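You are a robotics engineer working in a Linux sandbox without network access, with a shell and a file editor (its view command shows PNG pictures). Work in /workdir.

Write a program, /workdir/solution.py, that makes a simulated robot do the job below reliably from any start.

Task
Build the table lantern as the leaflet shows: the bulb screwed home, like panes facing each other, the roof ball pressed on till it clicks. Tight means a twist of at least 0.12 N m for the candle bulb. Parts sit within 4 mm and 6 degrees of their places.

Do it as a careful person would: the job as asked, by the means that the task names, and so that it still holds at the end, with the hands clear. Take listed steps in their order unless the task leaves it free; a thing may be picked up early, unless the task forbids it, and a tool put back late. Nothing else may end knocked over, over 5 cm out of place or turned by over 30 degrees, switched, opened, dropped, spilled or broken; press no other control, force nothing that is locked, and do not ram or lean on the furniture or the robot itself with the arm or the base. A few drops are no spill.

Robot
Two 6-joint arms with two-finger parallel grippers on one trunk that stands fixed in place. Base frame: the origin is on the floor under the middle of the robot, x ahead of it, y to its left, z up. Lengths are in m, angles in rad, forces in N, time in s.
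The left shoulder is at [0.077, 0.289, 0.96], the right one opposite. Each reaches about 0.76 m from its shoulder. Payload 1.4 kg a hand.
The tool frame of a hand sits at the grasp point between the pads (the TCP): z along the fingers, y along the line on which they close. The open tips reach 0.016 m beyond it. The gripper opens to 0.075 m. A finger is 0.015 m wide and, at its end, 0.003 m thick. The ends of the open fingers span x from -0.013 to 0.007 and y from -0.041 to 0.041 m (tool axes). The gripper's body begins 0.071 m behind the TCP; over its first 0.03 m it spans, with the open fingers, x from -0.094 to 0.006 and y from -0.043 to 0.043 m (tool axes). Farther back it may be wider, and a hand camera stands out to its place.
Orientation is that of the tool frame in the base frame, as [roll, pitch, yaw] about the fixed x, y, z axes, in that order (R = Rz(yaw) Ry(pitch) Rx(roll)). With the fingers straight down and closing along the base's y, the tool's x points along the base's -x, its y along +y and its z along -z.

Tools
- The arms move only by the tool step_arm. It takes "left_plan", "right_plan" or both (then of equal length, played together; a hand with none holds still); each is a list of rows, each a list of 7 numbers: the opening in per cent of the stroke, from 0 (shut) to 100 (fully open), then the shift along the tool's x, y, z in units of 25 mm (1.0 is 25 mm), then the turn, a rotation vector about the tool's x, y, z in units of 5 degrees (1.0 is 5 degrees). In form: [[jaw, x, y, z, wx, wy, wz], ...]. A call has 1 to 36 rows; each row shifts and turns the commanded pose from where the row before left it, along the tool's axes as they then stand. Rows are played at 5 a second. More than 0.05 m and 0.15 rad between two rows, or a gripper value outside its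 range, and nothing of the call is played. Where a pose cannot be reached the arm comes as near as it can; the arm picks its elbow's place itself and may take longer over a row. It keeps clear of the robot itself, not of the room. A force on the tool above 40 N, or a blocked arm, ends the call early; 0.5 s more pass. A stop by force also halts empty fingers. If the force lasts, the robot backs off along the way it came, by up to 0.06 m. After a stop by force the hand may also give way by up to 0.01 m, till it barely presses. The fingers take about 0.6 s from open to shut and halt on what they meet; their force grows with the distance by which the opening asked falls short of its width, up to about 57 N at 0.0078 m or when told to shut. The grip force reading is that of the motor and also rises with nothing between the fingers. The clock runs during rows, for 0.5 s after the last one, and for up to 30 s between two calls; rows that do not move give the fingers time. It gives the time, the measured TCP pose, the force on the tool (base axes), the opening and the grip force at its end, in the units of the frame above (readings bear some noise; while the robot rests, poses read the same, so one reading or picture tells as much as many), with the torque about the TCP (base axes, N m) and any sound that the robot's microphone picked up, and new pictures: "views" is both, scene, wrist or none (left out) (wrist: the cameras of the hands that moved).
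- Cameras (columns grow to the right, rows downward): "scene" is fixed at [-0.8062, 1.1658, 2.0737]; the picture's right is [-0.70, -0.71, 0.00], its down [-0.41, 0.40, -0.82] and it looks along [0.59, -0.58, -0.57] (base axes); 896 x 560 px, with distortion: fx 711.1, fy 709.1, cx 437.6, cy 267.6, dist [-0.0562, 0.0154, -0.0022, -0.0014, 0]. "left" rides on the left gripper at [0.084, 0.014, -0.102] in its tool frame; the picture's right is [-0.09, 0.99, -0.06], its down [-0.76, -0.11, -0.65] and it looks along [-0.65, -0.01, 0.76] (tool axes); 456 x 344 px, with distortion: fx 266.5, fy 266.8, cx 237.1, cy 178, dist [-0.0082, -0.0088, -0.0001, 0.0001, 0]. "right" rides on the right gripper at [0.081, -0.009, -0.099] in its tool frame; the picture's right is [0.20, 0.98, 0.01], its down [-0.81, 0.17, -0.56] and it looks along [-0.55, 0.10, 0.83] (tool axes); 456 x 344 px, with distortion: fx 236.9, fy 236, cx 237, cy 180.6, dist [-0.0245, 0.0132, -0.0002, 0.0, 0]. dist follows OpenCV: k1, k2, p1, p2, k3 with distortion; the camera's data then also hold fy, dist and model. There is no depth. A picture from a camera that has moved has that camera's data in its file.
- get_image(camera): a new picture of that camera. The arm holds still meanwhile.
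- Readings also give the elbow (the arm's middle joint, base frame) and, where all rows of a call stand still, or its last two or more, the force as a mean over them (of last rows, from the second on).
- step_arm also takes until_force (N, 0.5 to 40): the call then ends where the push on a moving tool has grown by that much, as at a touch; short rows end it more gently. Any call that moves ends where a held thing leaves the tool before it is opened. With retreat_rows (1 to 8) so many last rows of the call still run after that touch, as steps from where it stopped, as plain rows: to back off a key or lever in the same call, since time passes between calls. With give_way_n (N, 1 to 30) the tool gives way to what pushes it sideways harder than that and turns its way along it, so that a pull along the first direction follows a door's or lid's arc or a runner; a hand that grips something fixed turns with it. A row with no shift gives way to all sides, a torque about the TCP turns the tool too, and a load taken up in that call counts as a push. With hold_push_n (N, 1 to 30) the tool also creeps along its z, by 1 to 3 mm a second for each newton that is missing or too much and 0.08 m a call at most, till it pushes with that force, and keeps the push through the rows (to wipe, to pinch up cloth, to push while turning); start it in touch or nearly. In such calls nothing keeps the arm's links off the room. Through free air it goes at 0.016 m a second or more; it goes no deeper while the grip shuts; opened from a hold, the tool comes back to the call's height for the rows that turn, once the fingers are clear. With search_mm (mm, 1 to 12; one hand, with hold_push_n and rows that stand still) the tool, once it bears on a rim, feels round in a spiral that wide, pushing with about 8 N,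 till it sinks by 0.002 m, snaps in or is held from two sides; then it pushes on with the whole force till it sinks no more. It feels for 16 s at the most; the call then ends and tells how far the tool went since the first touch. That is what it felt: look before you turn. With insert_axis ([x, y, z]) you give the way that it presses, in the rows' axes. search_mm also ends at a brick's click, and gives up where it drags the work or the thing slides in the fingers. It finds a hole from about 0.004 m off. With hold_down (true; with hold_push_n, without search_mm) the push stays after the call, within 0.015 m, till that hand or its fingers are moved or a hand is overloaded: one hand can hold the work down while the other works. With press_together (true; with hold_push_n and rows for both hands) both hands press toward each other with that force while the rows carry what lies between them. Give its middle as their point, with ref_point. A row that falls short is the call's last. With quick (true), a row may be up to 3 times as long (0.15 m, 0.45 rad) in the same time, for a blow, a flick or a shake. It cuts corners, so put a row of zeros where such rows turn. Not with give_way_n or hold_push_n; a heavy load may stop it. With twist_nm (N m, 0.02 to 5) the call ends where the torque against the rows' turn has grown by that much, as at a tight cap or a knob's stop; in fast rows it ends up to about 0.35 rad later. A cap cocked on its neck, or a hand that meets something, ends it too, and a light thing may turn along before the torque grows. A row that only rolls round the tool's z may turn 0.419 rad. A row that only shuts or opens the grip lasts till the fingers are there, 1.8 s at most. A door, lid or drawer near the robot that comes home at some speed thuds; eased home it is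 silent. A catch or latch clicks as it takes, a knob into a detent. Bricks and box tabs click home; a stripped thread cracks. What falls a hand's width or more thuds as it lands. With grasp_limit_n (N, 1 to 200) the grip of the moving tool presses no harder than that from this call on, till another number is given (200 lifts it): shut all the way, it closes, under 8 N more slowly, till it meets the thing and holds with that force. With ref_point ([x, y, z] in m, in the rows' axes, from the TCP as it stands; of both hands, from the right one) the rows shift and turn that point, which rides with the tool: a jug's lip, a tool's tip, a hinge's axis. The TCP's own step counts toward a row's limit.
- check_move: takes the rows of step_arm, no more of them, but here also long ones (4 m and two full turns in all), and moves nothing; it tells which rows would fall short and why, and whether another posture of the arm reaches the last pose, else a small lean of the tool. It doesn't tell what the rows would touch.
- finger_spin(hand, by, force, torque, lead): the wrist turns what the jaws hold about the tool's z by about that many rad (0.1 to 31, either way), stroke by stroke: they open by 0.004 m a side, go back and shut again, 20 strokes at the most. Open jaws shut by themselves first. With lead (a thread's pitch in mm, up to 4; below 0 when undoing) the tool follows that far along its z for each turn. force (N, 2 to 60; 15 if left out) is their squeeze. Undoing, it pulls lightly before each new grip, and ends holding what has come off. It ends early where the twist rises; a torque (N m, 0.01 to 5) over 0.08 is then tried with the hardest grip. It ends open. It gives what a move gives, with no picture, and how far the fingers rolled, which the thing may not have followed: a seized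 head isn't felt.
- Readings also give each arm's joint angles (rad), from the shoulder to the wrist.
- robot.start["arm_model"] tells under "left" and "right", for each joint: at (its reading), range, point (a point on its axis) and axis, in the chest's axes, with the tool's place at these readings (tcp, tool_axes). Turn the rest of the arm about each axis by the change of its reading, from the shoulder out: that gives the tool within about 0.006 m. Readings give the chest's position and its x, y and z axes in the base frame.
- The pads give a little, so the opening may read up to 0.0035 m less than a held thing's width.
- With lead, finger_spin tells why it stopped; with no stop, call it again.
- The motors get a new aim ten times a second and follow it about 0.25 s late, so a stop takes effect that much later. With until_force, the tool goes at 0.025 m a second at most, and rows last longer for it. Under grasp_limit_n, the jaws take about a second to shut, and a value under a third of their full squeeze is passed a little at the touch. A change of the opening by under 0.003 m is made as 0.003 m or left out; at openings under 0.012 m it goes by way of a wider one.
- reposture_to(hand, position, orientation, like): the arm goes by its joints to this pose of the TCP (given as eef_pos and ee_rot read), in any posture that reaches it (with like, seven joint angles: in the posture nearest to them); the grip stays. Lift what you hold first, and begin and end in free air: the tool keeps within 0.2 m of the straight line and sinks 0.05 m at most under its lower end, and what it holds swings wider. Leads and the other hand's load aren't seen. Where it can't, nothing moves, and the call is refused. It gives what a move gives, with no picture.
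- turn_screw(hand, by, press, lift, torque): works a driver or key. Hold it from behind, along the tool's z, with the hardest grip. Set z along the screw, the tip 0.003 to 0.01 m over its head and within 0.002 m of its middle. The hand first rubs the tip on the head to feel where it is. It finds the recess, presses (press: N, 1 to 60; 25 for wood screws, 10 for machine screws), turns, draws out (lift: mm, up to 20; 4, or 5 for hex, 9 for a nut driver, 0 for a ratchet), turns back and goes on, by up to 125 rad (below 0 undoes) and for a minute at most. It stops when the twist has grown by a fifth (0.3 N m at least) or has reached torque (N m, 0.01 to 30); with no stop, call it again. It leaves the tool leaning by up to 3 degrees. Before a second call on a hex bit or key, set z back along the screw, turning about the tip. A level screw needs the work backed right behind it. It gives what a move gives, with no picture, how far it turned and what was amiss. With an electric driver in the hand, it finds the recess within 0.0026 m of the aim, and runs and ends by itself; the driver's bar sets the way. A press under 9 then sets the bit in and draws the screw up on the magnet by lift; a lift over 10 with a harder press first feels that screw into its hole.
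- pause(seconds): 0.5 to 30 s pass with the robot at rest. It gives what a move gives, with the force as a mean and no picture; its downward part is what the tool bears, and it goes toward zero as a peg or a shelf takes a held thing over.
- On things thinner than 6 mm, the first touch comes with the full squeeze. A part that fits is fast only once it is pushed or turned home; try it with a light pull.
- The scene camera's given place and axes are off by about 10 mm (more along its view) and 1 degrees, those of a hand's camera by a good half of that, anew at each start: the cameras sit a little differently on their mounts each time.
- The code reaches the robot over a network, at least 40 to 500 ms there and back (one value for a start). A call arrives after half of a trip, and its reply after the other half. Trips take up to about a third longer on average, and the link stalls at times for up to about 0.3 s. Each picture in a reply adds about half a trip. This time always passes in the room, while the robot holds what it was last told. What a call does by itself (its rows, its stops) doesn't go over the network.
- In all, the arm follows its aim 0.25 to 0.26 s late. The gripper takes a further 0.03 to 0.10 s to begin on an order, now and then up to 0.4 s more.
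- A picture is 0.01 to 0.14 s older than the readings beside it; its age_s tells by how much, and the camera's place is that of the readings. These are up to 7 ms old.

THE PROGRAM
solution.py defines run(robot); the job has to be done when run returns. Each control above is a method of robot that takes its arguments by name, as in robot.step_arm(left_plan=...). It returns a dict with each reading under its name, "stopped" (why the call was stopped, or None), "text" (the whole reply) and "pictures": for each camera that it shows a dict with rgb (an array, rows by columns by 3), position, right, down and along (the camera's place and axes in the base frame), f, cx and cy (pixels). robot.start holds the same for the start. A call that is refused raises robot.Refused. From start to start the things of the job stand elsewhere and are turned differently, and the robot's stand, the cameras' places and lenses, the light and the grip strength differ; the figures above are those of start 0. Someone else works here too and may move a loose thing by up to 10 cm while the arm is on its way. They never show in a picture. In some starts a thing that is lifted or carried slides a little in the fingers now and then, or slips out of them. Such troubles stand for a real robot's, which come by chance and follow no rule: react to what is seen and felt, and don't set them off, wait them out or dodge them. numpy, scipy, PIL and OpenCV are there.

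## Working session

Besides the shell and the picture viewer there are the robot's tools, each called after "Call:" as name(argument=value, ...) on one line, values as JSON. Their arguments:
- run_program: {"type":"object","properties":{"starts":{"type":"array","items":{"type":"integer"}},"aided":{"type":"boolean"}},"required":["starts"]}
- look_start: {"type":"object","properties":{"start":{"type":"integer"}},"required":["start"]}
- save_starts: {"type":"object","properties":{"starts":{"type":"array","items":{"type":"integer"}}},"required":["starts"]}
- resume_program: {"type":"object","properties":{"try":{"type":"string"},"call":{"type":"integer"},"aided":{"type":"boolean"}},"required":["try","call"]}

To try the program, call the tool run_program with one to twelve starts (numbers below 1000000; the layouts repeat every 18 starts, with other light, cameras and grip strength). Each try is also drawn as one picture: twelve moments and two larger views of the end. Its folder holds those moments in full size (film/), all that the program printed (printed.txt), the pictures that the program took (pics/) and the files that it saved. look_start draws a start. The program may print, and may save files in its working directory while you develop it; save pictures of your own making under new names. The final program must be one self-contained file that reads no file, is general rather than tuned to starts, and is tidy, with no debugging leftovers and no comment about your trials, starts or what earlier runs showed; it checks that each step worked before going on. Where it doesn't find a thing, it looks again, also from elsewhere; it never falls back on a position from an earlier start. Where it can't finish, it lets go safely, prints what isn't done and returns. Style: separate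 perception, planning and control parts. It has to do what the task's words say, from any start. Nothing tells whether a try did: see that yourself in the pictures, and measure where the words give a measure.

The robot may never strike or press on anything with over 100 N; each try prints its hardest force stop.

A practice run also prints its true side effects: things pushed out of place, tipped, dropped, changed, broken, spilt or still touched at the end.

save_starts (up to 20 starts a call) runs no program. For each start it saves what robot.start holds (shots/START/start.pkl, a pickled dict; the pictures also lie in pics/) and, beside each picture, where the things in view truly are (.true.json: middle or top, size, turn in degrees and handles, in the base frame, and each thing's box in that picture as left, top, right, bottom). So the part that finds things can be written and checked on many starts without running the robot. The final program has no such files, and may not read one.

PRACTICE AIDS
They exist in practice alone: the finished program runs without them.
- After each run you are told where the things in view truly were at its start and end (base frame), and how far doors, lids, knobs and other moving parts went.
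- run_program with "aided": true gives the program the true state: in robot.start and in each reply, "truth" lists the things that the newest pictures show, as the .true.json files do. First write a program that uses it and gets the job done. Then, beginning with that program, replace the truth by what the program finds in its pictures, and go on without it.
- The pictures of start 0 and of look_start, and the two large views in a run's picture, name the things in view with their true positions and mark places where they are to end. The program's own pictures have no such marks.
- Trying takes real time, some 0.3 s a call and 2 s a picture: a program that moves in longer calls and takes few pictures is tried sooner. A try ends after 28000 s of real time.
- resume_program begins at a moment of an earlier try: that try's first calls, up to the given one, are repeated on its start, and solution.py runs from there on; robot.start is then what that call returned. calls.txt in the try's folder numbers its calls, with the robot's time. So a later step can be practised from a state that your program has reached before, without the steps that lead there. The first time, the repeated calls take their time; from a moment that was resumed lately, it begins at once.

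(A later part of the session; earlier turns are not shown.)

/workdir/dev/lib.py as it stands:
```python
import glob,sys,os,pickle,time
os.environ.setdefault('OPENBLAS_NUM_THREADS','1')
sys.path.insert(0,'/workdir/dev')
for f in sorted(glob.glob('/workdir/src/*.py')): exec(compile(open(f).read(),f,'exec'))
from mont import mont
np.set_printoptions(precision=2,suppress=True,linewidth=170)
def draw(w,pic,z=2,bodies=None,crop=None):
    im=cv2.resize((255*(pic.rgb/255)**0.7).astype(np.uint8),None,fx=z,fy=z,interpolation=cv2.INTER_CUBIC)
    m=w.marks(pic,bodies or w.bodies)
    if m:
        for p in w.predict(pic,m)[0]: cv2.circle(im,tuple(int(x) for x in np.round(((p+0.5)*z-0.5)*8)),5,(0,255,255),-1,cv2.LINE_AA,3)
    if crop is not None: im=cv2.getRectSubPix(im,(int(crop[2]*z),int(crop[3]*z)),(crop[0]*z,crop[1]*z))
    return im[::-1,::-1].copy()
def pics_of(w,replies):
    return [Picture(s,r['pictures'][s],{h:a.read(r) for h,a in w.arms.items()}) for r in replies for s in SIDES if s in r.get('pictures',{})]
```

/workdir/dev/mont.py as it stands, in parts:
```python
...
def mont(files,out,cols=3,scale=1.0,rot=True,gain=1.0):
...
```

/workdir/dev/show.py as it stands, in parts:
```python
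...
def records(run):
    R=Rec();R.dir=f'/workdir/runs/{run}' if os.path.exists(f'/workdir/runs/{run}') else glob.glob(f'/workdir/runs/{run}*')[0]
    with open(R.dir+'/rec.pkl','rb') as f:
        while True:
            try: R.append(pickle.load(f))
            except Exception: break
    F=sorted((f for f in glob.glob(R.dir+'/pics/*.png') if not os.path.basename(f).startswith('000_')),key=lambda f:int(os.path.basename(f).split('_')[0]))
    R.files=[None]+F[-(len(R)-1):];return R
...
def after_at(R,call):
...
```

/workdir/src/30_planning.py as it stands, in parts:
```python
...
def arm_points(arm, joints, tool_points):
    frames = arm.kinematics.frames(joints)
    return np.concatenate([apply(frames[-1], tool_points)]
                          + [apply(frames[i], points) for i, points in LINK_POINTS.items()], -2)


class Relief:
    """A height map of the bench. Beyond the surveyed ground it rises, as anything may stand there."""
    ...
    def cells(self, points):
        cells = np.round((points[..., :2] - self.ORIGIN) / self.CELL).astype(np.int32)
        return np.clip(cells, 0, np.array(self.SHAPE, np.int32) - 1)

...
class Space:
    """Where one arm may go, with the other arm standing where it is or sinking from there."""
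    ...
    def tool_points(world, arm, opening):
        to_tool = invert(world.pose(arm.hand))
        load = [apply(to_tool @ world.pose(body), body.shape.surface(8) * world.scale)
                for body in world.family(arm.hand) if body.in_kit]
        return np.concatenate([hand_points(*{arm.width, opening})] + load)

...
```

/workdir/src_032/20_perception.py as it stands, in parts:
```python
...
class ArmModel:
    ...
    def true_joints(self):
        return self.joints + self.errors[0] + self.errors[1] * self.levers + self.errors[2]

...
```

Call:
run_program(starts=[54,56,58,60,62,63,64,66,67,68,70,71], aided=true)

```text
start 54: the program ran to its end; ended at 1636 s after 572 calls; force stops 0; side effects: none; picture: runs/032_start54/film.png
truly, at the start (base frame, m): lantern plinth middle [0.515, 0.046, 0.767], turned -87.0 degrees; grooved post middle [0.29, 0.185, 0.814], turned -82.0 degrees; grooved post middle [0.335, 0.191, 0.814], turned 8.0 degrees; grooved post middle [0.381, 0.198, 0.814], turned -172.0 degrees; grooved post middle [0.426, 0.205, 0.814], turned -82.0 degrees; lantern pane middle [0.414, -0.176, 0.799], turned -82.0 degrees; lantern pane middle [0.459, -0.169, 0.799], turned -82.0 degrees; lantern pane middle [0.499, -0.163, 0.799], turned -82.0 degrees; lantern pane middle [0.533, -0.158, 0.799], turned -82.0 degrees; top frame middle [0.337, -0.049, 0.745], turned -75.0 degrees; copper roof middle [0.332, -0.208, 0.768], turned -73.0 degrees; candle bulb middle [0.23, 0.176, 0.788], turned 98.0 degrees; roof ball middle [0.544, -0.073, 0.748], turned -45.0 degrees; brass foot cup middle [0.466, -0.509, 0.745], turned -66.0 degrees; glazed ball middle [0.481, -0.382, 0.761], turned -35.0 degrees; black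 neck sleeve middle [0.447, -0.311, 0.746], turned -115.0 degrees
truly, at the end (base frame, m): lantern plinth middle [0.329, 0.018, 0.767], turned -86.0 degrees; grooved post middle [0.382, -0.028, 0.822], turned -86.0 degrees; grooved post middle [0.375, 0.071, 0.822], turned 4.0 degrees; top frame middle [0.329, 0.017, 0.887], turned 94.0 degrees; copper roof middle [0.33, 0.017, 0.916], turned -86.0 degrees; roof ball middle [0.33, 0.017, 0.952], turned -174.0 degrees; glazed ball middle [0.481, -0.382, 0.761], turned -35.0 degrees; black neck sleeve middle [0.447, -0.311, 0.746], turned -115.0 degrees; brass foot cup middle [0.466, -0.509, 0.745], turned -66.0 degrees; brass-footed lampholder middle [0.582, -0.503, 0.76], turned 94.0 degrees; bulb packet middle [0.523, 0.606, 0.756], turned -8.0 degrees; maple barrel middle [0.561, -0.621, 0.751], turned -74.0 degrees; white spares box lid flap middle [0.488, 0.685, 0.74], turned to 0.0 degrees (shut 90.0, open 0.0)
truly, parts that move: white spares box lid flap turns from 90 (shut) to 0 (open) degrees: 0 at the start, 0 to 0 on the way, 0 at the end
The lantern is built.

start 56: the program ran to its end; ended at 1533 s after 604 calls; force stops 0; side effects: none; picture: runs/032_start56/film.png
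truly, at the start (base frame, m): lantern plinth middle [0.577, -0.071, 0.763], turned -132.0 degrees; grooved post middle [0.429, 0.093, 0.812], turned -97.0 degrees; grooved post middle [0.477, 0.087, 0.812], turned -7.0 degrees; grooved post middle [0.524, 0.081, 0.812], turned 173.0 degrees; grooved post middle [0.572, 0.075, 0.812], turned -97.0 degrees; lantern pane middle [0.575, -0.303, 0.796], turned -97.0 degrees; lantern pane middle [0.498, -0.294, 0.796], turned -97.0 degrees; lantern pane middle [0.539, -0.299, 0.796], turned -97.0 degrees; lantern pane middle [0.45, -0.288, 0.796], turned -97.0 degrees; top frame middle [0.363, -0.071, 0.739], turned -93.0 degrees; copper roof middle [0.359, -0.271, 0.764], turned -101.0 degrees; candle bulb middle [0.367, 0.101, 0.785], turned 83.0 degrees; roof ball middle [0.487, 0.206, 0.743], turned -121.0 degrees; black neck sleeve middle [0.542, -0.439, 0.74], turned -139.0 degrees; glazed ball middle [0.468, -0.505, 0.756], turned -125.0 degrees
truly, at the end (base frame, m): lantern plinth middle [0.368, -0.058, 0.763], turned -97.0 degrees; grooved post middle [0.413, -0.116, 0.82], turned -97.0 degrees; grooved post middle [0.324, 0.0, 0.82], turned 83.0 degrees; grooved post middle [0.31, -0.103, 0.82], turned 172.0 degrees; lantern pane middle [0.318, -0.051, 0.823], turned -97.0 degrees; lantern pane middle [0.362, -0.11, 0.823], turned 173.0 degrees; top frame middle [0.368, -0.058, 0.888], turned -7.0 degrees; copper roof middle [0.368, -0.058, 0.918], turned -98.0 degrees; roof ball middle [0.368, -0.058, 0.955], turned 129.0 degrees; glazed ball middle [0.468, -0.505, 0.756], turned -125.0 degrees; black neck sleeve middle [0.542, -0.439, 0.74], turned -139.0 degrees; brass foot cup middle [0.424, -0.619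, 0.738], turned -129.0 degrees; linen shade middle [0.634, -0.523, 0.779], turned -40.0 degrees; brass-footed lampholder middle [0.582, -0.636, 0.755], turned 43.0 degrees
The lantern is built.

start 58: the program ran to its end; ended at 1769 s after 658 calls; force stops 0; side effects: none; picture: runs/032_start58/film.png
truly, at the start (base frame, m): lantern plinth middle [0.528, 0.042, 0.769], turned -56.0 degrees; grooved post middle [0.329, 0.145, 0.819], turned -85.0 degrees; grooved post middle [0.378, 0.15, 0.819], turned 5.0 degrees; grooved post middle [0.428, 0.155, 0.819], turned -175.0 degrees; grooved post middle [0.477, 0.159, 0.819], turned -85.0 degrees; lantern pane middle [0.481, -0.217, 0.803], turned 95.0 degrees; lantern pane middle [0.524, -0.213, 0.803], turned -85.0 degrees; lantern pane middle [0.431, -0.222, 0.803], turned 95.0 degrees; lantern pane middle [0.561, -0.209, 0.803], turned -85.0 degrees; top frame middle [0.306, 0.013, 0.744], turned -87.0 degrees; copper roof middle [0.325, -0.171, 0.77], turned -93.0 degrees; candle bulb middle [0.264, 0.139, 0.791], turned 95.0 degrees; roof ball middle [0.614, -0.252, 0.748], turned -112.0 degrees; glazed ball middle [0.463, -0.466, 0.761], turned -120.0 degrees; black neck sleeve middle [0.452, -0.339, 0.745], turned -106.0 degrees; brass foot cup middle [0.482, -0.578, 0.743], turned -78.0 degrees
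truly, at the end (base frame, m): lantern plinth middle [0.316, 0.006, 0.769], turned -83.0 degrees; grooved post middle [0.363, 0.066, 0.827], turned 7.0 degrees; grooved post middle [0.268, -0.054, 0.827], turned -173.0 degrees; top frame middle [0.315, 0.006, 0.898], turned 97.0 degrees; copper roof middle [0.314, 0.007, 0.93], turned -84.0 degrees; roof ball middle [0.314, 0.007, 0.968], turned -55.0 degrees; glazed ball middle [0.463, -0.466, 0.761], turned -120.0 degrees; black neck sleeve middle [0.452, -0.339, 0.745], turned -106.0 degrees; brass foot cup middle [0.482, -0.578, 0.743], turned -78.0 degrees; bulb packet middle [0.596, 0.524, 0.755], turned 51.0 degrees; brass-footed lampholder middle [0.585, -0.573, 0.76], turned 133.0 degrees; maple barrel middle [0.482, -0.657, 0.751], turned -31.0 degrees; white spares box right lid wing middle [0.431, 0.701, 0.739], turned to 0.0 degrees (shut 90.0, open 0.0); white spares box lid flap middle [0.557, 0.635, 0.739], turned to 0.0 degrees (shut 90.0, open 0.0); linen shade middle [0.701, -0.385, 0.785], turned -43.0 degrees
truly, parts that move: white spares box lid flap turns from 90 (shut) to 0 (open) degrees: 0 at the start, 0 to 0 on the way, 0 at the end; white spares box right lid wing turns from 90 (shut) to 0 (open) degrees: 0 at the start, 0 to 0 on the way, 0 at the end
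pressing the roof ball on: row 4 steps farther than a row can; nothing moved
pressing the roof ball on: the ball does not go all the way down
pressing the roof ball on: the ball does not sit where it should
The lantern is built.

start 60: the program ran to its end; ended at 1537 s after 622 calls; force stops 0; side effects: none; picture: runs/032_start60/film.png
truly, at the start (base frame, m): lantern plinth middle [0.549, 0.097, 0.763], turned -77.0 degrees; grooved post middle [0.33, 0.203, 0.813], turned -81.0 degrees; grooved post middle [0.379, 0.21, 0.813], turned 9.0 degrees; grooved post middle [0.428, 0.217, 0.813], turned -171.0 degrees; grooved post middle [0.477, 0.225, 0.813], turned -81.0 degrees; lantern pane middle [0.58, -0.139, 0.797], turned -81.0 degrees; lantern pane middle [0.544, -0.144, 0.797], turned -81.0 degrees; lantern pane middle [0.501, -0.151, 0.797], turned -81.0 degrees; lantern pane middle [0.452, -0.158, 0.797], turned -81.0 degrees; top frame middle [0.348, 0.087, 0.738], turned -73.0 degrees; copper roof middle [0.319, -0.153, 0.764], turned 94.0 degrees; candle bulb middle [0.266, 0.193, 0.785], turned 99.0 degrees; roof ball middle [0.617, -0.038, 0.742], turned 37.0 degrees; glazed ball middle [0.488, -0.416, 0.755], turned -126.0 degrees; brass foot cup middle [0.534, -0.514, 0.738], turned -83.0 degrees; black neck sleeve middle [0.526, -0.282, 0.739], turned -27.0 degrees
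truly, at the end (base frame, m): lantern plinth middle [0.337, 0.047, 0.763], turned 100.0 degrees; grooved post middle [0.381, 0.109, 0.821], turned 10.0 degrees; grooved post middle [0.275, 0.091, 0.821], turned 100.0 degrees; grooved post middle [0.293, -0.014, 0.821], turned -170.0 degrees; lantern pane middle [0.345, -0.005, 0.825], turned -170.0 degrees; lantern pane middle [0.284, 0.038, 0.825], turned -81.0 degrees; top frame middle [0.336, 0.047, 0.892], turned 100.0 degrees; copper roof middle [0.335, 0.048, 0.923], turned 100.0 degrees; roof ball middle [0.335, 0.048, 0.961], turned 159.0 degrees; glazed ball middle [0.488, -0.416, 0.755], turned -126.0 degrees; black neck sleeve middle [0.526, -0.282, 0.739], turned -27.0 degrees; brass foot cup middle [0.534, -0.514, 0.738], turned -83.0 degrees; bulb packet middle [0.532, 0.579, 0.751], turned 63.0 degrees; maple barrel middle [0.561, -0.604, 0.747], turned -97.0 degrees; brass-footed lampholder middle [0.66, -0.434, 0.753], turned 83.0 degrees
the roof: the right arm was stopped on its way: stopped in row 10 (right hand): the held thing left the tool; the commanded pose is now the measured one
the roof: the roof slipped out of the fingers
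The lantern is built.

start 62: the program ran to its end; ended at 304 s after 86 calls; force stops 0; side effects: none; picture: runs/032_start62/film.png
truly, at the start (base frame, m): lantern plinth middle [0.507, -0.243, 0.77], turned -54.0 degrees; grooved post middle [0.32, -0.135, 0.82], turned -76.0 degrees; grooved post middle [0.367, -0.123, 0.82], turned 14.0 degrees; grooved post middle [0.415, -0.112, 0.82], turned -166.0 degrees; grooved post middle [0.462, -0.1, 0.82], turned -76.0 degrees; lantern pane middle [0.474, -0.483, 0.804], turned -76.0 degrees; lantern pane middle [0.562, -0.462, 0.804], turned -76.0 degrees; lantern pane middle [0.521, -0.472, 0.804], turned -76.0 degrees; lantern pane middle [0.598, -0.453, 0.804], turned -76.0 degrees; top frame middle [0.326, -0.275, 0.746], turned -73.0 degrees; copper roof middle [0.347, -0.457, 0.771], turned 15.0 degrees; candle bulb middle [0.258, -0.15, 0.792], turned 104.0 degrees; roof ball middle [0.628, -0.172, 0.749], turned 40.0 degrees; bulb packet middle [0.492, 0.266, 0.758], turned 28.0 degrees; black neck sleeve middle [0.573, -0.594, 0.747], turned -109.0 degrees
truly, at the end (base frame, m): lantern plinth middle [0.41, -0.27, 0.77], turned 142.0 degrees; grooved post middle [0.32, -0.135, 0.82], turned -76.0 degrees; grooved post middle [0.367, -0.123, 0.82], turned 14.0 degrees; grooved post middle [0.415, -0.112, 0.82], turned -166.0 degrees; lantern pane middle [0.474, -0.483, 0.804], turned -76.0 degrees; lantern pane middle [0.562, -0.462, 0.804], turned -76.0 degrees; lantern pane middle [0.521, -0.472, 0.804], turned -76.0 degrees; lantern pane middle [0.598, -0.453, 0.804], turned -76.0 degrees; top frame middle [0.403, -0.246, 0.779], turned 121.0 degrees; copper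 roof middle [0.382, -0.525, 0.771], turned 18.0 degrees; candle bulb middle [0.258, -0.15, 0.792], turned 104.0 degrees; roof ball middle [0.628, -0.172, 0.749], turned 40.0 degrees; white spares box right lid wing middle [0.342, 0.43, 0.741], turned to 0.0 degrees (shut 90.0, open 0.0); white spares box right back ear middle [0.311, 0.513, 0.741], turned to 0.0 degrees (shut 90.0, open 0.0); white spares box lid middle [0.457, 0.46, 0.741], turned to 0.0 degrees (shut 90.0, open 0.0); white spares box lid flap middle [0.476, 0.382, 0.741], turned to 0.0 degrees (shut 90.0, open 0.0)
truly, parts that move: white spares box right lid wing turns from 90 (shut) to 0 (open) degrees: 0 at the start, 0 to 0 on the way, 0 at the end; white spares box lid flap turns from 90 (shut) to 0 (open) degrees: 0 at the start, 0 to 0 on the way, 0 at the end; white spares box right back ear turns from 90 (shut) to 0 (open) degrees: 0 at the start, 0 to 0 on the way, 0 at the end; white spares box lid turns from 90 (shut) to 0 (open) degrees: 0 at the start, 0 to 0 on the way, 0 at the end; white spares box back wall turns from 90 (shut) to 0 (open) degrees: -0 at the start, -0 to -0 on the way, -0 at the end
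setting the plinth within reach: something has been moved where the frame is to go
setting the plinth within reach: neither arm can bring the frame to its place
setting the plinth within reach: neither arm can bring the frame to its place
setting the plinth within reach: neither arm can bring the frame to its place
setting the plinth within reach: neither arm can bring the frame to its place
setting the plinth within reach: neither arm can bring the frame to its place
setting the plinth within reach: neither arm can bring the frame to its place
setting the plinth within reach: neither arm can bring the frame to its place
setting the plinth within reach: neither arm can bring the frame to its place
setting the plinth within reach: neither arm can bring the frame to its place
Not done: setting the plinth within reach, screwing the bulb home, post 1, post 2, post 3, post 4, amber pane 1, amber pane 2, green pane 1, green pane 2, the top frame, the roof, pressing the roof ball on

start 63: the program ran to its end; ended at 387 s after 47 calls; force stops 0; side effects: none; picture: runs/032_start63/film.png
truly, at the start (base frame, m): lantern plinth middle [0.577, -0.008, 0.767], turned -122.0 degrees; grooved post middle [0.548, 0.227, 0.819], turned -137.0 degrees; grooved post middle [0.583, 0.19, 0.819], turned -47.0 degrees; grooved post middle [0.618, 0.153, 0.819], turned 133.0 degrees; grooved post middle [0.653, 0.116, 0.819], turned -137.0 degrees; lantern pane middle [0.322, -0.079, 0.802], turned -137.0 degrees; lantern pane middle [0.383, -0.144, 0.802], turned -137.0 degrees; lantern pane middle [0.352, -0.111, 0.802], turned -137.0 degrees; lantern pane middle [0.414, -0.176, 0.802], turned -137.0 degrees; top frame middle [0.46, 0.161, 0.742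], turned -132.0 degrees; copper roof middle [0.249, -0.008, 0.768], turned -143.0 degrees; candle bulb middle [0.502, 0.276, 0.79], turned 43.0 degrees; roof ball middle [0.49, -0.154, 0.745], turned -129.0 degrees; black neck sleeve middle [0.254, -0.283, 0.742], turned -145.0 degrees; glazed ball middle [0.202, -0.32, 0.758], turned -161.0 degrees; linen shade middle [0.349, -0.425, 0.78], turned 176.0 degrees
truly, at the end (base frame, m): lantern plinth middle [0.577, -0.008, 0.767], turned -122.0 degrees; grooved post middle [0.548, 0.227, 0.819], turned -137.0 degrees; grooved post middle [0.583, 0.19, 0.819], turned -47.0 degrees; grooved post middle [0.618, 0.153, 0.819], turned 133.0 degrees; grooved post middle [0.653, 0.116, 0.819], turned -137.0 degrees; lantern pane middle [0.322, -0.079, 0.802], turned -137.0 degrees; lantern pane middle [0.383, -0.144, 0.802], turned -137.0 degrees; lantern pane middle [0.352, -0.111, 0.802], turned -137.0 degrees; lantern pane middle [0.414, -0.176, 0.802], turned -137.0 degrees; top frame middle [0.46, 0.161, 0.742], turned -132.0 degrees; copper roof middle [0.249, -0.008, 0.768], turned -143.0 degrees; candle bulb middle [0.502, 0.276, 0.79], turned 43.0 degrees; roof ball middle [0.49, -0.154, 0.745], turned -129.0 degrees; linen shade middle [0.349, -0.425, 0.78], turned 176.0 degrees; brass-footed lampholder middle [0.199, -0.409, 0.755], turned -9.0 degrees; glazed ball middle [0.202, -0.32, 0.758], turned -161.0 degrees
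setting the plinth within reach: there is no free way for the left arm
setting the plinth within reach: there is no free way for the left arm
setting the plinth within reach: there is no free way for the left arm
setting the plinth within reach: there is no free way for the left arm
setting the plinth within reach: there is no free way for the left arm
setting the plinth within reach: there is no free way for the left arm
setting the plinth within reach: there is no free way for the left arm
setting the plinth within reach: there is no free way for the left arm
setting the plinth within reach: there is no free way for the left arm
setting the plinth within reach: there is no free way for the left arm
Not done: setting the plinth within reach, screwing the bulb home, post 1, post 2, post 3, post 4, amber pane 1, amber pane 2, green pane 1, green pane 2, the top frame, the roof, pressing the roof ball on

start 64: the program ran to its end; ended at 2044 s after 820 calls; force stops 0; side effects: none; picture: runs/032_start64/film.png
truly, at the start (base frame, m): lantern plinth middle [0.566, -0.036, 0.759], turned -17.0 degrees; grooved post middle [0.561, 0.203, 0.806], turned -136.0 degrees; grooved post middle [0.593, 0.17, 0.806], turned -46.0 degrees; grooved post middle [0.626, 0.137, 0.806], turned 134.0 degrees; grooved post middle [0.658, 0.104, 0.806], turned -136.0 degrees; lantern pane middle [0.402, -0.17, 0.791], turned 44.0 degrees; lantern pane middle [0.373, -0.141, 0.791], turned -136.0 degrees; lantern pane middle [0.426, -0.195, 0.791], turned 44.0 degrees; lantern pane middle [0.341, -0.108, 0.791], turned -136.0 degrees; top frame middle [0.468, 0.127, 0.736], turned -40.0 degrees; copper roof middle [0.254, -0.03, 0.76], turned -137.0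 degrees; candle bulb middle [0.518, 0.247, 0.78], turned 44.0 degrees; roof ball middle [0.49, -0.354, 0.74], turned -105.0 degrees; black neck sleeve middle [0.321, -0.273, 0.737], turned -170.0 degrees; linen shade middle [0.348, -0.394, 0.776], turned -176.0 degrees; glazed ball middle [0.168, -0.292, 0.751], turned -83.0 degrees
truly, at the end (base frame, m): lantern plinth middle [0.406, 0.066, 0.759], turned -83.0 degrees; grooved post middle [0.363, 0.01, 0.814], turned -172.0 degrees; grooved post middle [0.45, 0.125, 0.815], turned 7.0 degrees; grooved post middle [0.351, 0.109, 0.814], turned 97.0 degrees; lantern pane middle [0.479, 0.08, 0.817], turned 128.0 degrees; lantern pane middle [0.357, 0.06, 0.817], turned -84.0 degrees; lantern pane middle [0.427, -0.194, 0.791], turned 44.0 degrees; lantern pane middle [0.341, -0.108, 0.791], turned -136.0 degrees; top frame middle [0.535, -0.089, 0.736], turned 133.0 degrees; copper roof middle [0.254, -0.03, 0.76], turned -137.0 degrees; candle bulb middle [0.406, 0.066, 0.813], turned 33.0 degrees; roof ball middle [0.49, -0.354, 0.74], turned -105.0 degrees; linen shade middle [0.348, -0.394, 0.776], turned -176.0 degrees; brass-footed lampholder middle [0.233, -0.422, 0.753], turned 45.0 degrees; black neck sleeve middle [0.321, -0.273, 0.737], turned -170.0 degrees; glazed ball middle [0.168, -0.292, 0.751], turned -83.0 degrees
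green pane 1: the left arm was stopped on its way: stopped in row 21 (left hand): the held thing left the tool; the commanded pose is now the measured one
green pane 1: the pane does not go all the way down
green pane 1: the pane does not go all the way down
green pane 1: the pane does not go all the way down
green pane 1: the pane does not go all the way down
green pane 1: the pane does not go all the way down
green pane 1: the pane does not go all the way down
green pane 1: the pane does not go all the way down
green pane 1: the pane does not go all the way down
green pane 1: the pane does not go all the way down
Not done: green pane 1, green pane 2, the top frame, the roof, pressing the roof ball on

start 66: the program ran to its end; ended at 1618 s after 678 calls; force stops 0; side effects: none; picture: runs/032_start66/film.png
truly, at the start (base frame, m): lantern plinth middle [0.536, -0.225, 0.762], turned 126.0 degrees; grooved post middle [0.583, 0.059, 0.81], turned -149.0 degrees; grooved post middle [0.607, 0.018, 0.81], turned -59.0 degrees; grooved post middle [0.632, -0.023, 0.81], turned 121.0 degrees; grooved post middle [0.656, -0.064, 0.81], turned -149.0 degrees; lantern pane middle [0.32, -0.233, 0.795], turned 31.0 degrees; lantern pane middle [0.36, -0.3, 0.795], turned 31.0 degrees; lantern pane middle [0.296, -0.192, 0.795], turned 31.0 degrees; lantern pane middle [0.342, -0.269, 0.795], turned 31.0 degrees; top frame middle [0.398, -0.041, 0.738], turned -36.0 degrees; copper roof middle [0.222, -0.104, 0.763], turned -149.0 degrees; candle bulb middle [0.551, 0.112, 0.784], turned 31.0 degrees; roof ball middle [0.439, -0.31, 0.742], turned -84.0 degrees; black neck sleeve middle [0.219, -0.336, 0.739], turned -122.0 degrees;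 glazed ball middle [0.12, -0.382, 0.754], turned -152.0 degrees; linen shade middle [0.194, -0.515, 0.779], turned -131.0 degrees
truly, at the end (base frame, m): lantern plinth middle [0.403, -0.056, 0.762], turned 166.0 degrees; grooved post middle [0.441, -0.119, 0.818], turned -104.0 degrees; grooved post middle [0.466, -0.018, 0.818], turned -14.0 degrees; grooved post middle [0.365, 0.006, 0.818], turned 76.0 degrees; lantern pane middle [0.453, -0.068, 0.822], turned 77.0 degrees; lantern pane middle [0.415, -0.005, 0.822], turned -13.0 degrees; top frame middle [0.403, -0.056, 0.886], turned -13.0 degrees; copper roof middle [0.402, -0.056, 0.917], turned 77.0 degrees; roof ball middle [0.402, -0.056, 0.954], turned -163.0 degrees; linen shade middle [0.194, -0.515, 0.779], turned -131.0 degrees; black neck sleeve middle [0.219, -0.336, 0.739], turned -122.0 degrees; glazed ball middle [0.12, -0.382, 0.754], turned -152.0 degrees; leaflet middle [0.723, -0.349, 0.865], turned -146.0 degrees
The lantern is built.

start 67: the program ran to its end; ended at 1522 s after 625 calls; force stops 0; side effects: none; picture: runs/032_start67/film.png
truly, at the start (base frame, m): lantern plinth middle [0.498, -0.049, 0.773], turned -102.0 degrees; grooved post middle [0.357, 0.095, 0.825], turned -99.0 degrees; grooved post middle [0.408, 0.087, 0.825], turned -9.0 degrees; grooved post middle [0.458, 0.079, 0.825], turned 171.0 degrees; grooved post middle [0.508, 0.07, 0.825], turned -99.0 degrees; lantern pane middle [0.364, -0.286, 0.808], turned -99.0 degrees; lantern pane middle [0.458, -0.301, 0.808], turned -99.0 degrees; lantern pane middle [0.414, -0.294, 0.808], turned -99.0 degrees; lantern pane middle [0.496, -0.307, 0.808], turned -99.0 degrees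; top frame middle [0.311, -0.076, 0.748], turned -102.0 degrees; copper roof middle [0.278, -0.247, 0.774], turned -109.0 degrees; roof ball middle [0.52, -0.206, 0.752], turned -38.0 degrees; black neck sleeve middle [0.459, -0.445, 0.749], turned -110.0 degrees; glazed ball middle [0.35, -0.55, 0.765], turned -118.0 degrees; brass-footed lampholder middle [0.447, -0.594, 0.762], turned 104.0 degrees; white spares box right lid wing middle [0.597, 0.607, 0.743], turned to 0.0 degrees (shut 90.0, open 0.0)
truly, at the end (base frame, m): lantern plinth middle [0.322, -0.047, 0.773], turned -97.0 degrees; grooved post middle [0.384, 0.002, 0.834], turned -7.0 degrees; lantern pane middle [0.329, 0.008, 0.837], turned 173.0 degrees; top frame middle [0.323, -0.047, 0.906], turned -97.0 degrees; copper roof middle [0.323, -0.046, 0.939], turned -97.0 degrees; roof ball middle [0.323, -0.046, 0.978], turned -156.0 degrees; glazed ball middle [0.35, -0.55, 0.765], turned -118.0 degrees; black neck sleeve middle [0.459, -0.445, 0.749], turned -110.0 degrees; brass-footed lampholder middle [0.447, -0.594, 0.762], turned 104.0 degrees; linen shade middle [0.569, -0.555, 0.789], turned -147.0 degrees; brass foot cup middle [0.363, -0.659, 0.747], turned -145.0 degrees; maple barrel middle [0.316, -0.722, 0.755], turned -136.0 degrees; white spares box right lid wing middle [0.597, 0.607, 0.743], turned to 0.0 degrees (shut 90.0, open 0.0)
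truly, parts that move: white spares box right lid wing turns from 90 (shut) to 0 (open) degrees: 0 at the start, 0 to 0 on the way, 0 at the end
The lantern is built.

start 68: the program ran to its end; ended at 1755 s after 645 calls; force stops 0; side effects: none; picture: runs/032_start68/film.png
truly, at the start (base frame, m): lantern plinth middle [0.504, 0.065, 0.773], turned -158.0 degrees; grooved post middle [0.34, 0.168, 0.821], turned -88.0 degrees; grooved post middle [0.387, 0.17, 0.821], turned 2.0 degrees; grooved post middle [0.434, 0.172, 0.821], turned -178.0 degrees; grooved post middle [0.481, 0.174, 0.821], turned -88.0 degrees; lantern pane middle [0.553, -0.198, 0.805], turned 92.0 degrees; lantern pane middle [0.512, -0.2, 0.805], turned -88.0 degrees; lantern pane middle [0.47, -0.202, 0.805], turned -88.0 degrees; lantern pane middle [0.424, -0.204, 0.805], turned 92.0 degrees; top frame middle [0.319, 0.049, 0.75], turned -87.0 degrees; copper roof middle [0.331, -0.2, 0.774], turned -75.0 degrees; candle bulb middle [0.278, 0.166, 0.794], turned 92.0 degrees; roof ball middle [0.576, -0.092, 0.753], turned -43.0 degrees; glazed ball middle [0.435, -0.416, 0.764], turned -74.0 degrees; black neck sleeve middle [0.518, -0.359, 0.75], turned -38.0 degrees; brass-footed lampholder middle [0.549, -0.498, 0.765], turned 57.0 degrees
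truly, at the end (base frame, m): lantern plinth middle [0.32, 0.027, 0.773], turned -179.0 degrees; grooved post middle [0.37, 0.079, 0.828], turned 1.0 degrees; grooved post middle [0.268, 0.077, 0.828], turned 91.0 degrees; grooved post middle [0.27, -0.025, 0.828], turned -179.0 degrees; lantern pane middle [0.269, 0.026, 0.832], turned -89.0 degrees; lantern pane middle [0.319, 0.078, 0.832], turned 1.0 degrees; top frame middle [0.32, 0.027, 0.896], turned -179.0 degrees; copper roof middle [0.321, 0.026, 0.925], turned -89.0 degrees; roof ball middle [0.321, 0.026, 0.962], turned 124.0 degrees; glazed ball middle [0.435, -0.416, 0.764], turned -74.0 degrees; black neck sleeve middle [0.518, -0.359, 0.75], turned -38.0 degrees; brass-footed lampholder middle [0.549, -0.498, 0.765], turned 57.0 degrees; bulb packet middle [0.537, 0.554, 0.763], turned -52.0 degrees; brass foot cup middle [0.538, -0.569, 0.75], turned -50.0 degrees; linen shade middle [0.654, -0.454, 0.788], turned -145.0 degrees; maple barrel middle [0.512, -0.639, 0.756], turned -117.0 degrees
truly, parts that move: white spares box right lid wing turns from 90 (shut) to 0 (open) degrees: 0 at the start, 0 to 0 on the way, 0 at the end
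The lantern is built.

start 70: the program ran to its end; ended at 1639 s after 625 calls; force stops 0; side effects: none; picture: runs/032_start70/film.png
truly, at the start (base frame, m): lantern plinth middle [0.488, -0.131, 0.77], turned -26.0 degrees; grooved post middle [0.356, 0.065, 0.816], turned -98.0 degrees; grooved post middle [0.4, 0.059, 0.816], turned -8.0 degrees; grooved post middle [0.444, 0.053, 0.816], turned 172.0 degrees; grooved post middle [0.488, 0.047, 0.816], turned -98.0 degrees; lantern pane middle [0.458, -0.327, 0.801], turned -98.0 degrees; lantern pane middle [0.419, -0.322, 0.801], turned -98.0 degrees; lantern pane middle [0.496, -0.332, 0.801], turned -98.0 degrees; lantern pane middle [0.381, -0.316, 0.801], turned -98.0 degrees; top frame middle [0.301, -0.082, 0.748], turned -110.0 degrees; copper roof middle [0.278, -0.246, 0.771], turned -102.0 degrees; candle bulb middle [0.298, 0.073, 0.791], turned 82.0 degrees; roof ball middle [0.465, -0.013, 0.751], turned -123.0 degrees; black neck sleeve middle [0.369, -0.437, 0.749], turned -88.0 degrees; white spares box right lid wing middle [0.576, 0.584, 0.744], turned to 0.0 degrees (shut 90.0, open 0.0); glazed ball middle [0.432, -0.546, 0.765], turned -59.0 degrees
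truly, at the end (base frame, m): lantern plinth middle [0.312, -0.05, 0.77], turned -5.0 degrees; grooved post middle [0.356, -0.103, 0.823], turned -95.0 degrees; grooved post middle [0.269, 0.002, 0.823], turned 85.0 degrees; grooved post middle [0.26, -0.094, 0.823], turned 175.0 degrees; lantern pane middle [0.309, -0.098, 0.826], turned 174.0 degrees; top frame middle [0.313, -0.051, 0.886], turned -6.0 degrees; copper roof middle [0.313, -0.052, 0.915], turned -96.0 degrees; roof ball middle [0.313, -0.052, 0.949], turned -45.0 degrees; black neck sleeve middle [0.369, -0.437, 0.749], turned -88.0 degrees; glazed ball middle [0.432, -0.546, 0.765], turned -59.0 degrees; brass foot cup middle [0.346, -0.607, 0.749], turned -85.0 degrees; brass-footed lampholder middle [0.44, -0.672, 0.763], turned 61.0 degrees; linen shade middle [0.616, -0.56, 0.787], turned -121.0 degrees; white spares box right lid wing middle [0.576, 0.584, 0.744], turned to 0.0 degrees (shut 90.0, open 0.0); bulb packet middle [0.675, 0.394, 0.761], turned 37.0 degrees
truly, parts that move: white spares box right lid wing turns from 90 (shut) to 0 (open) degrees: 0 at the start, 0 to 0 on the way, 0 at the end
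The lantern is built.

start 71: the program ran to its end; ended at 1747 s after 681 calls; force stops 0; side effects: none; picture: runs/032_start71/film.png
truly, at the start (base frame, m): lantern plinth middle [0.58, 0.072, 0.763], turned 149.0 degrees; grooved post middle [0.553, 0.278, 0.814], turned -126.0 degrees; grooved post middle [0.593, 0.249, 0.814], turned -36.0 degrees; grooved post middle [0.633, 0.22, 0.814], turned 144.0 degrees; grooved post middle [0.673, 0.191, 0.814], turned -126.0 degrees; lantern pane middle [0.427, -0.094, 0.797], turned 54.0 degrees; lantern pane middle [0.387, -0.065, 0.797], turned 54.0 degrees; lantern pane middle [0.493, -0.141, 0.797], turned 54.0 degrees; lantern pane middle [0.463, -0.119, 0.797], turned 54.0 degrees; top frame middle [0.454, 0.191, 0.739], turned -128.0 degrees; copper roof middle [0.332, 0.026, 0.764], turned -146.0 degrees; candle bulb middle [0.5, 0.317, 0.786], turned 54.0 degrees; roof ball middle [0.456, -0.216, 0.742], turned -37.0 degrees; brass-footed lampholder middle [0.299, -0.389, 0.751], turned 71.0 degrees; brass foot cup middle [0.223, -0.358, 0.738], turned -110.0 degrees; linen shade middle [0.445, -0.446, 0.778], turned -104.0 degrees
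truly, at the end (base frame, m): lantern plinth middle [0.437, 0.151, 0.763], turned 128.0 degrees; grooved post middle [0.446, 0.227, 0.822], turned 38.0 degrees; grooved post middle [0.361, 0.16, 0.822], turned 129.0 degrees; grooved post middle [0.512, 0.143, 0.822], turned -52.0 degrees; lantern pane middle [0.479, 0.185, 0.825], turned 128.0 degrees; lantern pane middle [0.404, 0.194, 0.825], turned 38.0 degrees; top frame middle [0.436, 0.152, 0.893], turned 39.0 degrees; copper roof middle [0.436, 0.153, 0.924], turned -141.0 degrees; roof ball middle [0.436, 0.153, 0.963], turned -121.0 degrees; linen shade middle [0.445, -0.446, 0.778], turned -104.0 degrees; brass-footed lampholder middle [0.299, -0.389, 0.751], turned 71.0 degrees; glazed ball middle [0.332, -0.289, 0.754], turned -148.0 degrees; brass foot cup middle [0.223, -0.358, 0.738], turned -110.0 degrees; black neck sleeve middle [0.349, -0.222, 0.739], turned 179.0 degrees; round lamp foot middle [0.359, -0.579, 0.82], turned -169.0 degrees; maple barrel middle [0.153, -0.388, 0.746], turned -93.0 degrees
The lantern is built.
```

```bash
cd /workdir; python dev/sum.py 032 | cut -c1-900; cat dev/l.sh
```

```text
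start54 |0@0 |1@23 frL30 >pl plL0 >ta frL20 >ta |2@83 buL29 >plx1 buL2 |3@179 poL7 >plx1 |4@210 poL7 >plx1 |5@243 poL7 >plx1 |6@275 poL8 >plx2 |7@310 paR23 >plx1 |8@343 paR30 >plx1 |9@378 paR23 >plx1 |10@412 paR30 >plx1 |11@446 frL25 >plx1 |12@476 roR20 >plx1 |13@507 LOST:ball@513 baL38 >rox1 baL5 <566: heard: snap> |14@570 END@572
start56 |0@0 |1@24 frR30 >pl plR20 >ta frR35 >ta |2@84 buL10 >plx1 buR1 |3@181 poL15 >plx8 |4@242 poL15 >plx1 |5@273 poR22 >plx1 |6@308 poL22 >plx2 |7@345 paR23 >plx1 |8@380 paR37 >plx1 |9@414 paR30 >plx1 |10@445 paR23 >plx1 |11@480 frR10 >plx1 |12@513 roR20 >plx1 |13@546 LOST:ball@551 baL5 >rox2 baR9 <598: heard: snap> |14@602 END@604
start58 |0@0 |1@23 frR30 >pl plL20 >ta frR35 >ta |2@98 buL1 >plx1 buL1 |3@180 poL7 >plx1 |4@211 poL7 >plx1 |5@245 poL7 >plx1 |6@276 poL15 >plx1 |7@305 paR16 >plx1 |8@340 paR30 >plx1 |9@374 paR30 >plx2 |10@414 paR30 >plx1 |11@455 frR29 >plx1 |12@492 roR20 >plx1 |13@529 LOST:ball@534 baR25 >ro {561: REFUSED row 4 steps farther than a row can; nothing moved} >rox1 {577: ball does not go all way down} >ta {591: ball does not sit where it should} LOST:ball@595 baR41 >rox2 baL15 <651: heard: snap> |14@655 END@657
start60 |0@0 |1@23 frL30 >pl plL0 >ta frL29 >ta |2@88 buL1 >plx1 buL1 |3@185 poL7 >plx1 |4@218 poL7 >plx1 |5@249 poL7 >plx1 |6@281 poL15 >plx1 |7@314 paR23 >plx1 |8@350 paL60 >pax1 paR30 >plx1 |9@416 paR30 >plx1 |10@450 paR30 >plx2 |11@488 frL30 >plx1 |12@521 roR20 >pl <533: stopped in row 10 (right hand): the held thing left the tool; the comm> {533: right arm was stopped on its way: stopped in} {534: roof slipped out of fingers} LOST:roof@536 roR15 >plx1 |13@567 LOST:ball@572 baR15 >rox1 baL10 <616: heard: snap> |14@620 END@622
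start62 |0@0 |1@23 frR30 LOST:roof@25 >pl {39: something has been moved where frame is to g} >pl plR0 >ta LOST:frame@73 {79: neither arm can bring frame to its place} {85: neither arm can bring frame to its place} {85: neither arm can bring frame to its place} {85: neither arm can bring frame to its place} {85: neither arm can bring frame to its place} {85: neither arm can bring frame to its place} {85: neither arm can bring frame to its place} {85: neither arm can bring frame to its place} {85: neither arm can bring frame to its place} |14@85 END@86
start63 |0@0 |1@24 LOST:ball@27 {27: there is no free way for left arm} {29: there is no free way for left arm} {31: there is no free way for left arm} {33: there is no free way for left arm} {35: there is no free way for left arm} {37: there is no free way for left arm} {39: there is no free way for left arm} {41: there is no free way for left arm} {43: there is no free way for left arm} {45: there is no free way for left arm} |14@45 END@47
start64 |0@0 |1@24 frR30 >pl plL30 >ta frR35 >ta |2@101 buL0 >plx1 buL0 |3@200 poL15 >plx1 |4@246 poL22 >plx1 |5@294 poL30 >plx1 poL0 |6@349 poL37 >plx1 poL7 |7@401 paR30 >plx2 |8@439 paR45 >pl LOST:plinth@460x1 |9@472 <475: stopped in row 21 (left hand): the held thing left the tool; the comma> {475: left arm was stopped on its way: stopped in } paR30 >plx1 {535: pane does not go all way down} >pax1 paR30 >plx1 {586: pane does not go all way down} >plx1 {606: pane does not go all way down} >plx1 {626: pane does not go all way down} >pax1 paR30 >plx1 {682: pane does not go all way down} >plx1 {702: pane does not go all way down} >plx1 {722: pane does not go all way down} >pax1 paR22 >plx1 {778: pane does not go all way down} >plx1 {798: pane does not go all way down} |14@799 >pax1 END@820
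start66 |0@0 |1@23 frR35 >pl plR0 >ta frR30 >ta |2@87 buL50 >plx1 buR1 |3@181 poL37 >plx2 poR7 |4@239 poL45 >plx3 poR8 |5@296 poR44 >plx2 poR8 |6@347 poR44 >plx1 poR1 |7@397 paR15 >plx2 |8@434 paR30 >plx2 |9@471 paR15 >plx3 |10@514 paR30 >plx1 |11@549 frR25 >plx1 |12@580 roR41 >plx2 |13@614 LOST:ball@618 baR11 >rox2 baR4 <672: heard: snap> |14@676 END@678
start67 |0@0 |1@23 frR20 >pl plR10 >ta frR35 >ta |2@90 buL0 >plx1 buR1 |3@198 poL14 >plx1 |4@236 poL14 >plx2 |5@277 poR15 >plx1 |6@311 poL14 >plx1 |7@344 paR22 >plx1 |8@376 paR30 >plx2 |9@414 paR30 >plx1 |10@449 paR30 >plx1 |11@485 frR25 >plx1 |12@519 roR15 >plx1 |13@551 LOST:ball@556 baR11 >rox3 baR1 <619: heard: snap> |14@623 END@625
start68 |0@0 |1@23 frR25 >pl plL10 >ta frR35 >ta |2@103 buL1 >plx1 buL0 |3@206 poL7 >plx2 |4@238 poL7 >plx1 |5@271 poL7 >plx1 |6@303 poL15 >plx1 |7@338 paR16 >plx1 |8@375 paR30 >plx1 |9@410 paR23 >plx1 |10@446 paR30 >plx1 |11@483 frL35 >plx1 |12@517 roR20 >plx1 |13@551 LOST:ball@557 baR24 >ta LOST:ball@591 baL26 >rox1 baL10 <639: heard: snap> |14@643 END@645
start70 |0@0 |1@23 frR30 >pl plR0 >ta frR35 >ta |2@83 buR1 >plx1 buR1 |3@180 poL14 >plx2 |4@218 poL14 >plx1 |5@252 poL14 >plx1 |6@285 poR14 >plx2 |7@325 paR23 >plx1 |8@361 paR23 >plx1 |9@397 paR23 >plx1 |10@431 paR23 >plx1 |11@465 frR25 >pl LOST:plinth@490 LOST:pane rack@491x1 LOST:post rack@498 |12@499 LOST:roof@506 roR10 >plx1 |13@557 LOST:ball@562 baR16 >rox2 baR4 <619: heard: snap> |14@623 END@625
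start71 |0@0 |1@23 frL30 >pl plL30 >ta frR30 >ta |2@95 buL1 >plx2 buL1 |3@184 poL15 >plx1 |4@224 poL22 >plx1 |5@259 poL30 >plx2 poL1 |6@312 poL52 >pox1 poL15 >plx4 |7@390 paL16 >plx1 |8@425 paR8 >pax1 paL31 >plx1 |9@491 paR44 >plx1 |10@527 paR45 >plx1 |11@561 frR29 >plx1 |12@591 roL20 >plx1 |13@622 LOST:ball@625 baR6 >rox2 baL1 <675: heard: snap> |14@679 END@681
#!/bin/sh
# l.sh run from to : compact log lines
awk -v a=$2 -v b=$3 '{n=substr($1,2)+0} n>=a&&n<=b' /workdir/runs/$1/log.txt | sed -e 's/ \[[-0-9., ]*\] w/ w/' -e "s/{'grasp_limit_n': \([0-9]*\)}/J\1/" -e 's/  */ /g' -e 's/\. / /g' -e 's/-0 /0 /g' -e 's/, /,/g' | cut -c1-${W:-150}
```

```bash
cd /workdir && W=140 dev/l.sh 032_start62 23 85 | grep -v "^\[[0-9]*\] [rl] " | cut -c1-150 | head -40; cat dev/show.py | head -30; cat > dev/rmap.py <<'EOF'
"""python rmap.py run call... : height maps"""
from show import *
def rmap(w,extra=()):
    r=Relief(w);im=np.clip((r.heights-r.table)*3000,0,255).astype(np.uint8);im=np.dstack([im]*3)
    if len(w.ground): im[...,2]=np.maximum(im[...,2],r.ground*70)
    for s,a in w.arms.items():
        for c in r.cells(arm_points(a,a.true_joints(),Space.tool_points(w,a,a.width)))[::3]: im[c[0],c[1]]=(0,255,0)
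    for P in extra:
        for c in r.cells(P): im[c[0],c[1]]=(255,0,0)
    return im[100:520,120:760][::-1,::-1].copy()
if __name__=='__main__':
    R=records(sys.argv[1]);mont([rmap(after_at(R,int(c))[0]) for c in sys.argv[2:]],'a.png',2,0.8,rot=False)
EOF
cd dev; python rmap.py 032_start62 25 83
```

```text
[23]  r 28 t76 [ 334.9 -401.6 1035 ] [2.4,0.2,1.8] w3.2 0.0
[23] choose frame 0.53 -> 0 [ 0 0 740 0 0 0.]
[23] choose plinth 0.46 -> 0 [ 0 0 740 0 0 0.]
[23] choose frame 0.54 -> 0 [ 0 0 740 0 0 0.]
[23] choose plinth 0.92 -> 55.3 [ 511.3 -230.3 738.9 0 0 36.5]
[23] choose frame 0.79 0.36 0.39 0.45 0.30 0.37 0.25 0.38 -> 161.5 [ 324.6 -272.4 742.7 0 0.1 17 ]
[23] choose roof 0.88 -> 92.0 [ 346 -451.5 743 0 0.1 15.6]
[23] choose post rack 0.80 0.38 0.21 0.35 -> 408.3 [ 388.6 -113.4 742.1 0.1 0.1 13.7]
[23] choose pane rack 0.25 0.58 0.78 -> 240.5 [ 534.5 -460 741.7 0.1 0.2 14.1]
[23] choose ball 0.43 0.39 0.39 0.36 0.44 0.46 0.57 0.68 0.53 0.42 0.45 0.36 0.39 0.40 0.47 0.60 0.58 0.41 0.36 -> 37.0 [ 632.4 -176.4 748.7
[23] scale 1.011 [-0.72 -0.59 -0.17 2.95 -0.21 1.38] [ 0.6 -0.97 0.17 0.53 -0.18 0.32] ['amber','green','amber','green']
[23] STEP 1 setting the plinth within reach cpu 32
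[23] REACH frame right cost 2.0 [ 15.2 -54.7 20.4 0 150 0 ] tilt 30 w 28.3
[24]  r 36 t114 [ 335.7 -328.3 792.4] [-0.1,-0.2,2.2] w46.6 0.1
[25] look r scen 0.75/643 frame 0.97/251 d[ 1.1 1.3 0 0 0 -0.1] LOST:roof
[26]  r 5 t117 [ 340.7 -326.2 793.1] [0.2,-1.5,1.7] w46.6 0.1
[27]  r 6 t119 [ 357 -319.6 760.1] [-2.2,-0.3,1.9] w46.6 0.1
[28] look r scen 0.77/420 frame 0.92/229 d[0 0.1 0 0 0 0 ] LOST:roof
[29]  r 5 t122 [ 359.9 -321.8 760.7] [-1.9,0.9,2.2] w46.6 0.0
[30]  r 5 t124 [ 361.1 -320.8 761.8] [-0.4,-0.5,-1.9] w46.6 0.0
[31]  r 5 t125 [ 355.7 -321 759.7] [2.8,0.7,-1.9] w46.6 0.0
[32]  r 5 t127 [ 356 -321.2 759.8] [-1.0,0.6,0.0] w46.6 0.0
[32] grasp err [ 2.2 0.7 -0.3 -0.1 0.1 0.1] TRUTH [0.326,-0.275,0.746] est-true [-2 5 1.] yaw -73.0 tilt 0
[33]  r 3 J200 t129 [ 356.1 -321 759.8] [-2.4,1.1,1.4] w27.3 57.0
[34]  r 5 t131 [ 356.7 -320.2 760.4] [-0.1,-0.4,-1.4] w27.3 57.3
[35]  r 6 t133 [ 358.3 -321.1 773.3] [0.1,0.3,-3.2] w27.3 57.4
[36] look r scen 0.81/503 frame 0.92/219 d[-0.7 0 -0.2 0 0.4 0.3] LOST:roof
[36] in hand [-1.7 0 0.4 -0.2 0.2 -0.2]
[36] PLACE frame on plinth [ 503.3 -237.1 771.7 0.2 0.2 36.7]
[37]  r 25 t141 [ 435.6 -312.8 863 ] [-3.1,-1.0,-1.0] w27.3 57.5
[38]  r 24 t147 [ 554.8 -279.7 815.1] [0.0,-0.1,-0.2] w27.3 57.2
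[39] look r scen 0.79/108 frame 0.84/220 d[ 0 0 -0.2 0 -0.1 0 ] LOST:roof
[39] in hand [-1.6 0 0.5 -0.1 0.1 -0.2]
[39] SETBACK something has been moved where the frame is to go
[40]  r 23 t154 [ 550.7 -284.5 1209.3] [5.4,0.0,4.7] w27.3 56.8
[41]  r 22 t159 [ 338.8 -404.9 1033.3] [3.8,-1.1,0.0] w27.3 57.0
[42]  l 24 t165 [ 459 147.4 1011.9] [-8.2,1.6,-2.7] w3.8 0.1
[43]  l 23 t170 [ 342.5 -166.7 972.4] [-2.6,3.5,-1.0] w3.8 0.1
[44] look l scen 0.87/260 LOST:roof
[45]  l 34 t179 [ 204.4 -235.2 943.6] [0.5,0.8,2.1] w3.8 0.1
"""python dev/show.py run cols scale call[r|b][:cx,cy,w]...  (world after the picture; b = before; r = raw)"""
from lib import *
from PIL import Image
exec(open('/workdir/dev/hooks.py').read())
class Rec(list): pass
def records(run):
    R=Rec();R.dir=f'/workdir/runs/{run}' if os.path.exists(f'/workdir/runs/{run}') else glob.glob(f'/workdir/runs/{run}*')[0]
    with open(R.dir+'/rec.pkl','rb') as f:
        while True:
            try: R.append(pickle.load(f))
            except Exception: break
    F=sorted((f for f in glob.glob(R.dir+'/pics/*.png') if not os.path.basename(f).startswith('000_')),key=lambda f:int(os.path.basename(f).split('_')[0]))
    R.files=[None]+F[-(len(R)-1):];return R
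def at(R,call):
    i=[r[0] for r in R].index(call,1);w=load_world(R[0][1],R[i][2]);s=[s for s in SIDES if s in R[i][1]['pictures']][0]
    assert s in R.files[i]
    return w,Picture(s,dict(R[i][1]['pictures'][s],rgb=np.array(Image.open(R.files[i]).convert('RGB'))),w.readings),R[i][1]
def after_at(R,call):
    w,p,r=at(R,call)
    if os.path.exists(R.dir+'/aft.pkl'):
        with open(R.dir+'/aft.pkl','rb') as f:
            while True:
                try: c,d=pickle.load(f)
                except Exception: break
                if c==call: d['cov']=np.zeros_like(w.covariance);return load_world(R[0][1],d),p,r
    return w,p,r
if __name__=='__main__':
    R=records(sys.argv[1]);ims=[]
    for a in sys.argv[4:]:
        c,*rest=a.split(':');raw=c[-1]=='r';w,p,r=(at if c[-1]=='b' else after_at)(R,int(c.rstrip('rb')))
```

View /workdir/dev/a.png

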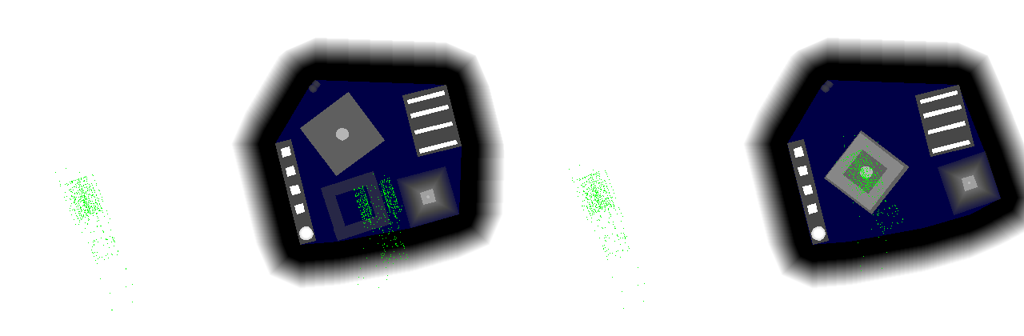

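```bash
cd /workdir && W=170 dev/l.sh 032_start63 24 29 | cut -c1-170 | head -40; cd dev; python rmap.py 032_start63 27; cp a.png b.png; python show.py 032_start63 1 1 27; python - <<'EOF'
import cv2,numpy as np
a=cv2.imread('/workdir/dev/a.png');b=cv2.imread('/workdir/dev/b.png');a=cv2.resize(a,None,fx=b.shape[0]/a.shape[0],fy=b.shape[0]/a.shape[0]);cv2.imwrite('/workdir/dev/a.png',np.hstack([a[:b.shape[0]],b[:a.shape[0]]]))
EOF
```

```text
[24]  r 28 t81 [ 335.4 -401.7 1034.9] [0.8,-1.0,0.0] w3.8 0.0
[24] choose frame 0.68 -> 0 [ 0 0 740 0 0 0.]
[24] choose plinth 0.93 -> 43.1 [573.6 0.4 747.7 0 0 58.9]
[24] choose frame 0.94 0.51 0.56 0.58 0.45 0.40 0.33 0.34 -> 278.7 [465.3 158.7 735 0 0.1 47.8]
[24] choose roof 0.83 -> 171.1 [253 -10.3 736.5 0 0.1 36.7]
[24] choose post rack 0.85 0.70 0.54 0.49 -> 407.3 [607 169 735.8 -0.1 0.1 -47.1]
[24] choose pane rack 0.14 0.15 0.44 -> 519.3 [ 371.3 -133.9 737.1 0.2 0.1 133.1]
[24] choose ball -> 0 [ 0 0 737 0 0.3 0 ]
[24] scale 1.063 [ 0.83 -0.61 -0.66 -1.17 0.59 -0.91] [ 0.41 -0.72 -0.06 -0.25 2.27 -0.73] ['green','amber','green','amber']
[24] STEP 1 setting the plinth within reach cpu 33
[25]  l 22 t116 [313.2 214.9 985.8] [0.8,1.5,2.3] w3.2 0.1
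[26]  l 22 t121 [170.2 68.3 947.6] [-0.4,1.0,0.4] w3.2 0.0
[27] look l scen 0.00/0 LOST:ball
[27] SETBACK there is no free way for the left arm
[28]  l 6 t146 [170.3 68.1 947.9] [-0.1,1.6,-0.5] w3.2 0.0
[29] look l scen 0.00/0 LOST:ball
[29] SETBACK there is no free way for the left arm
```

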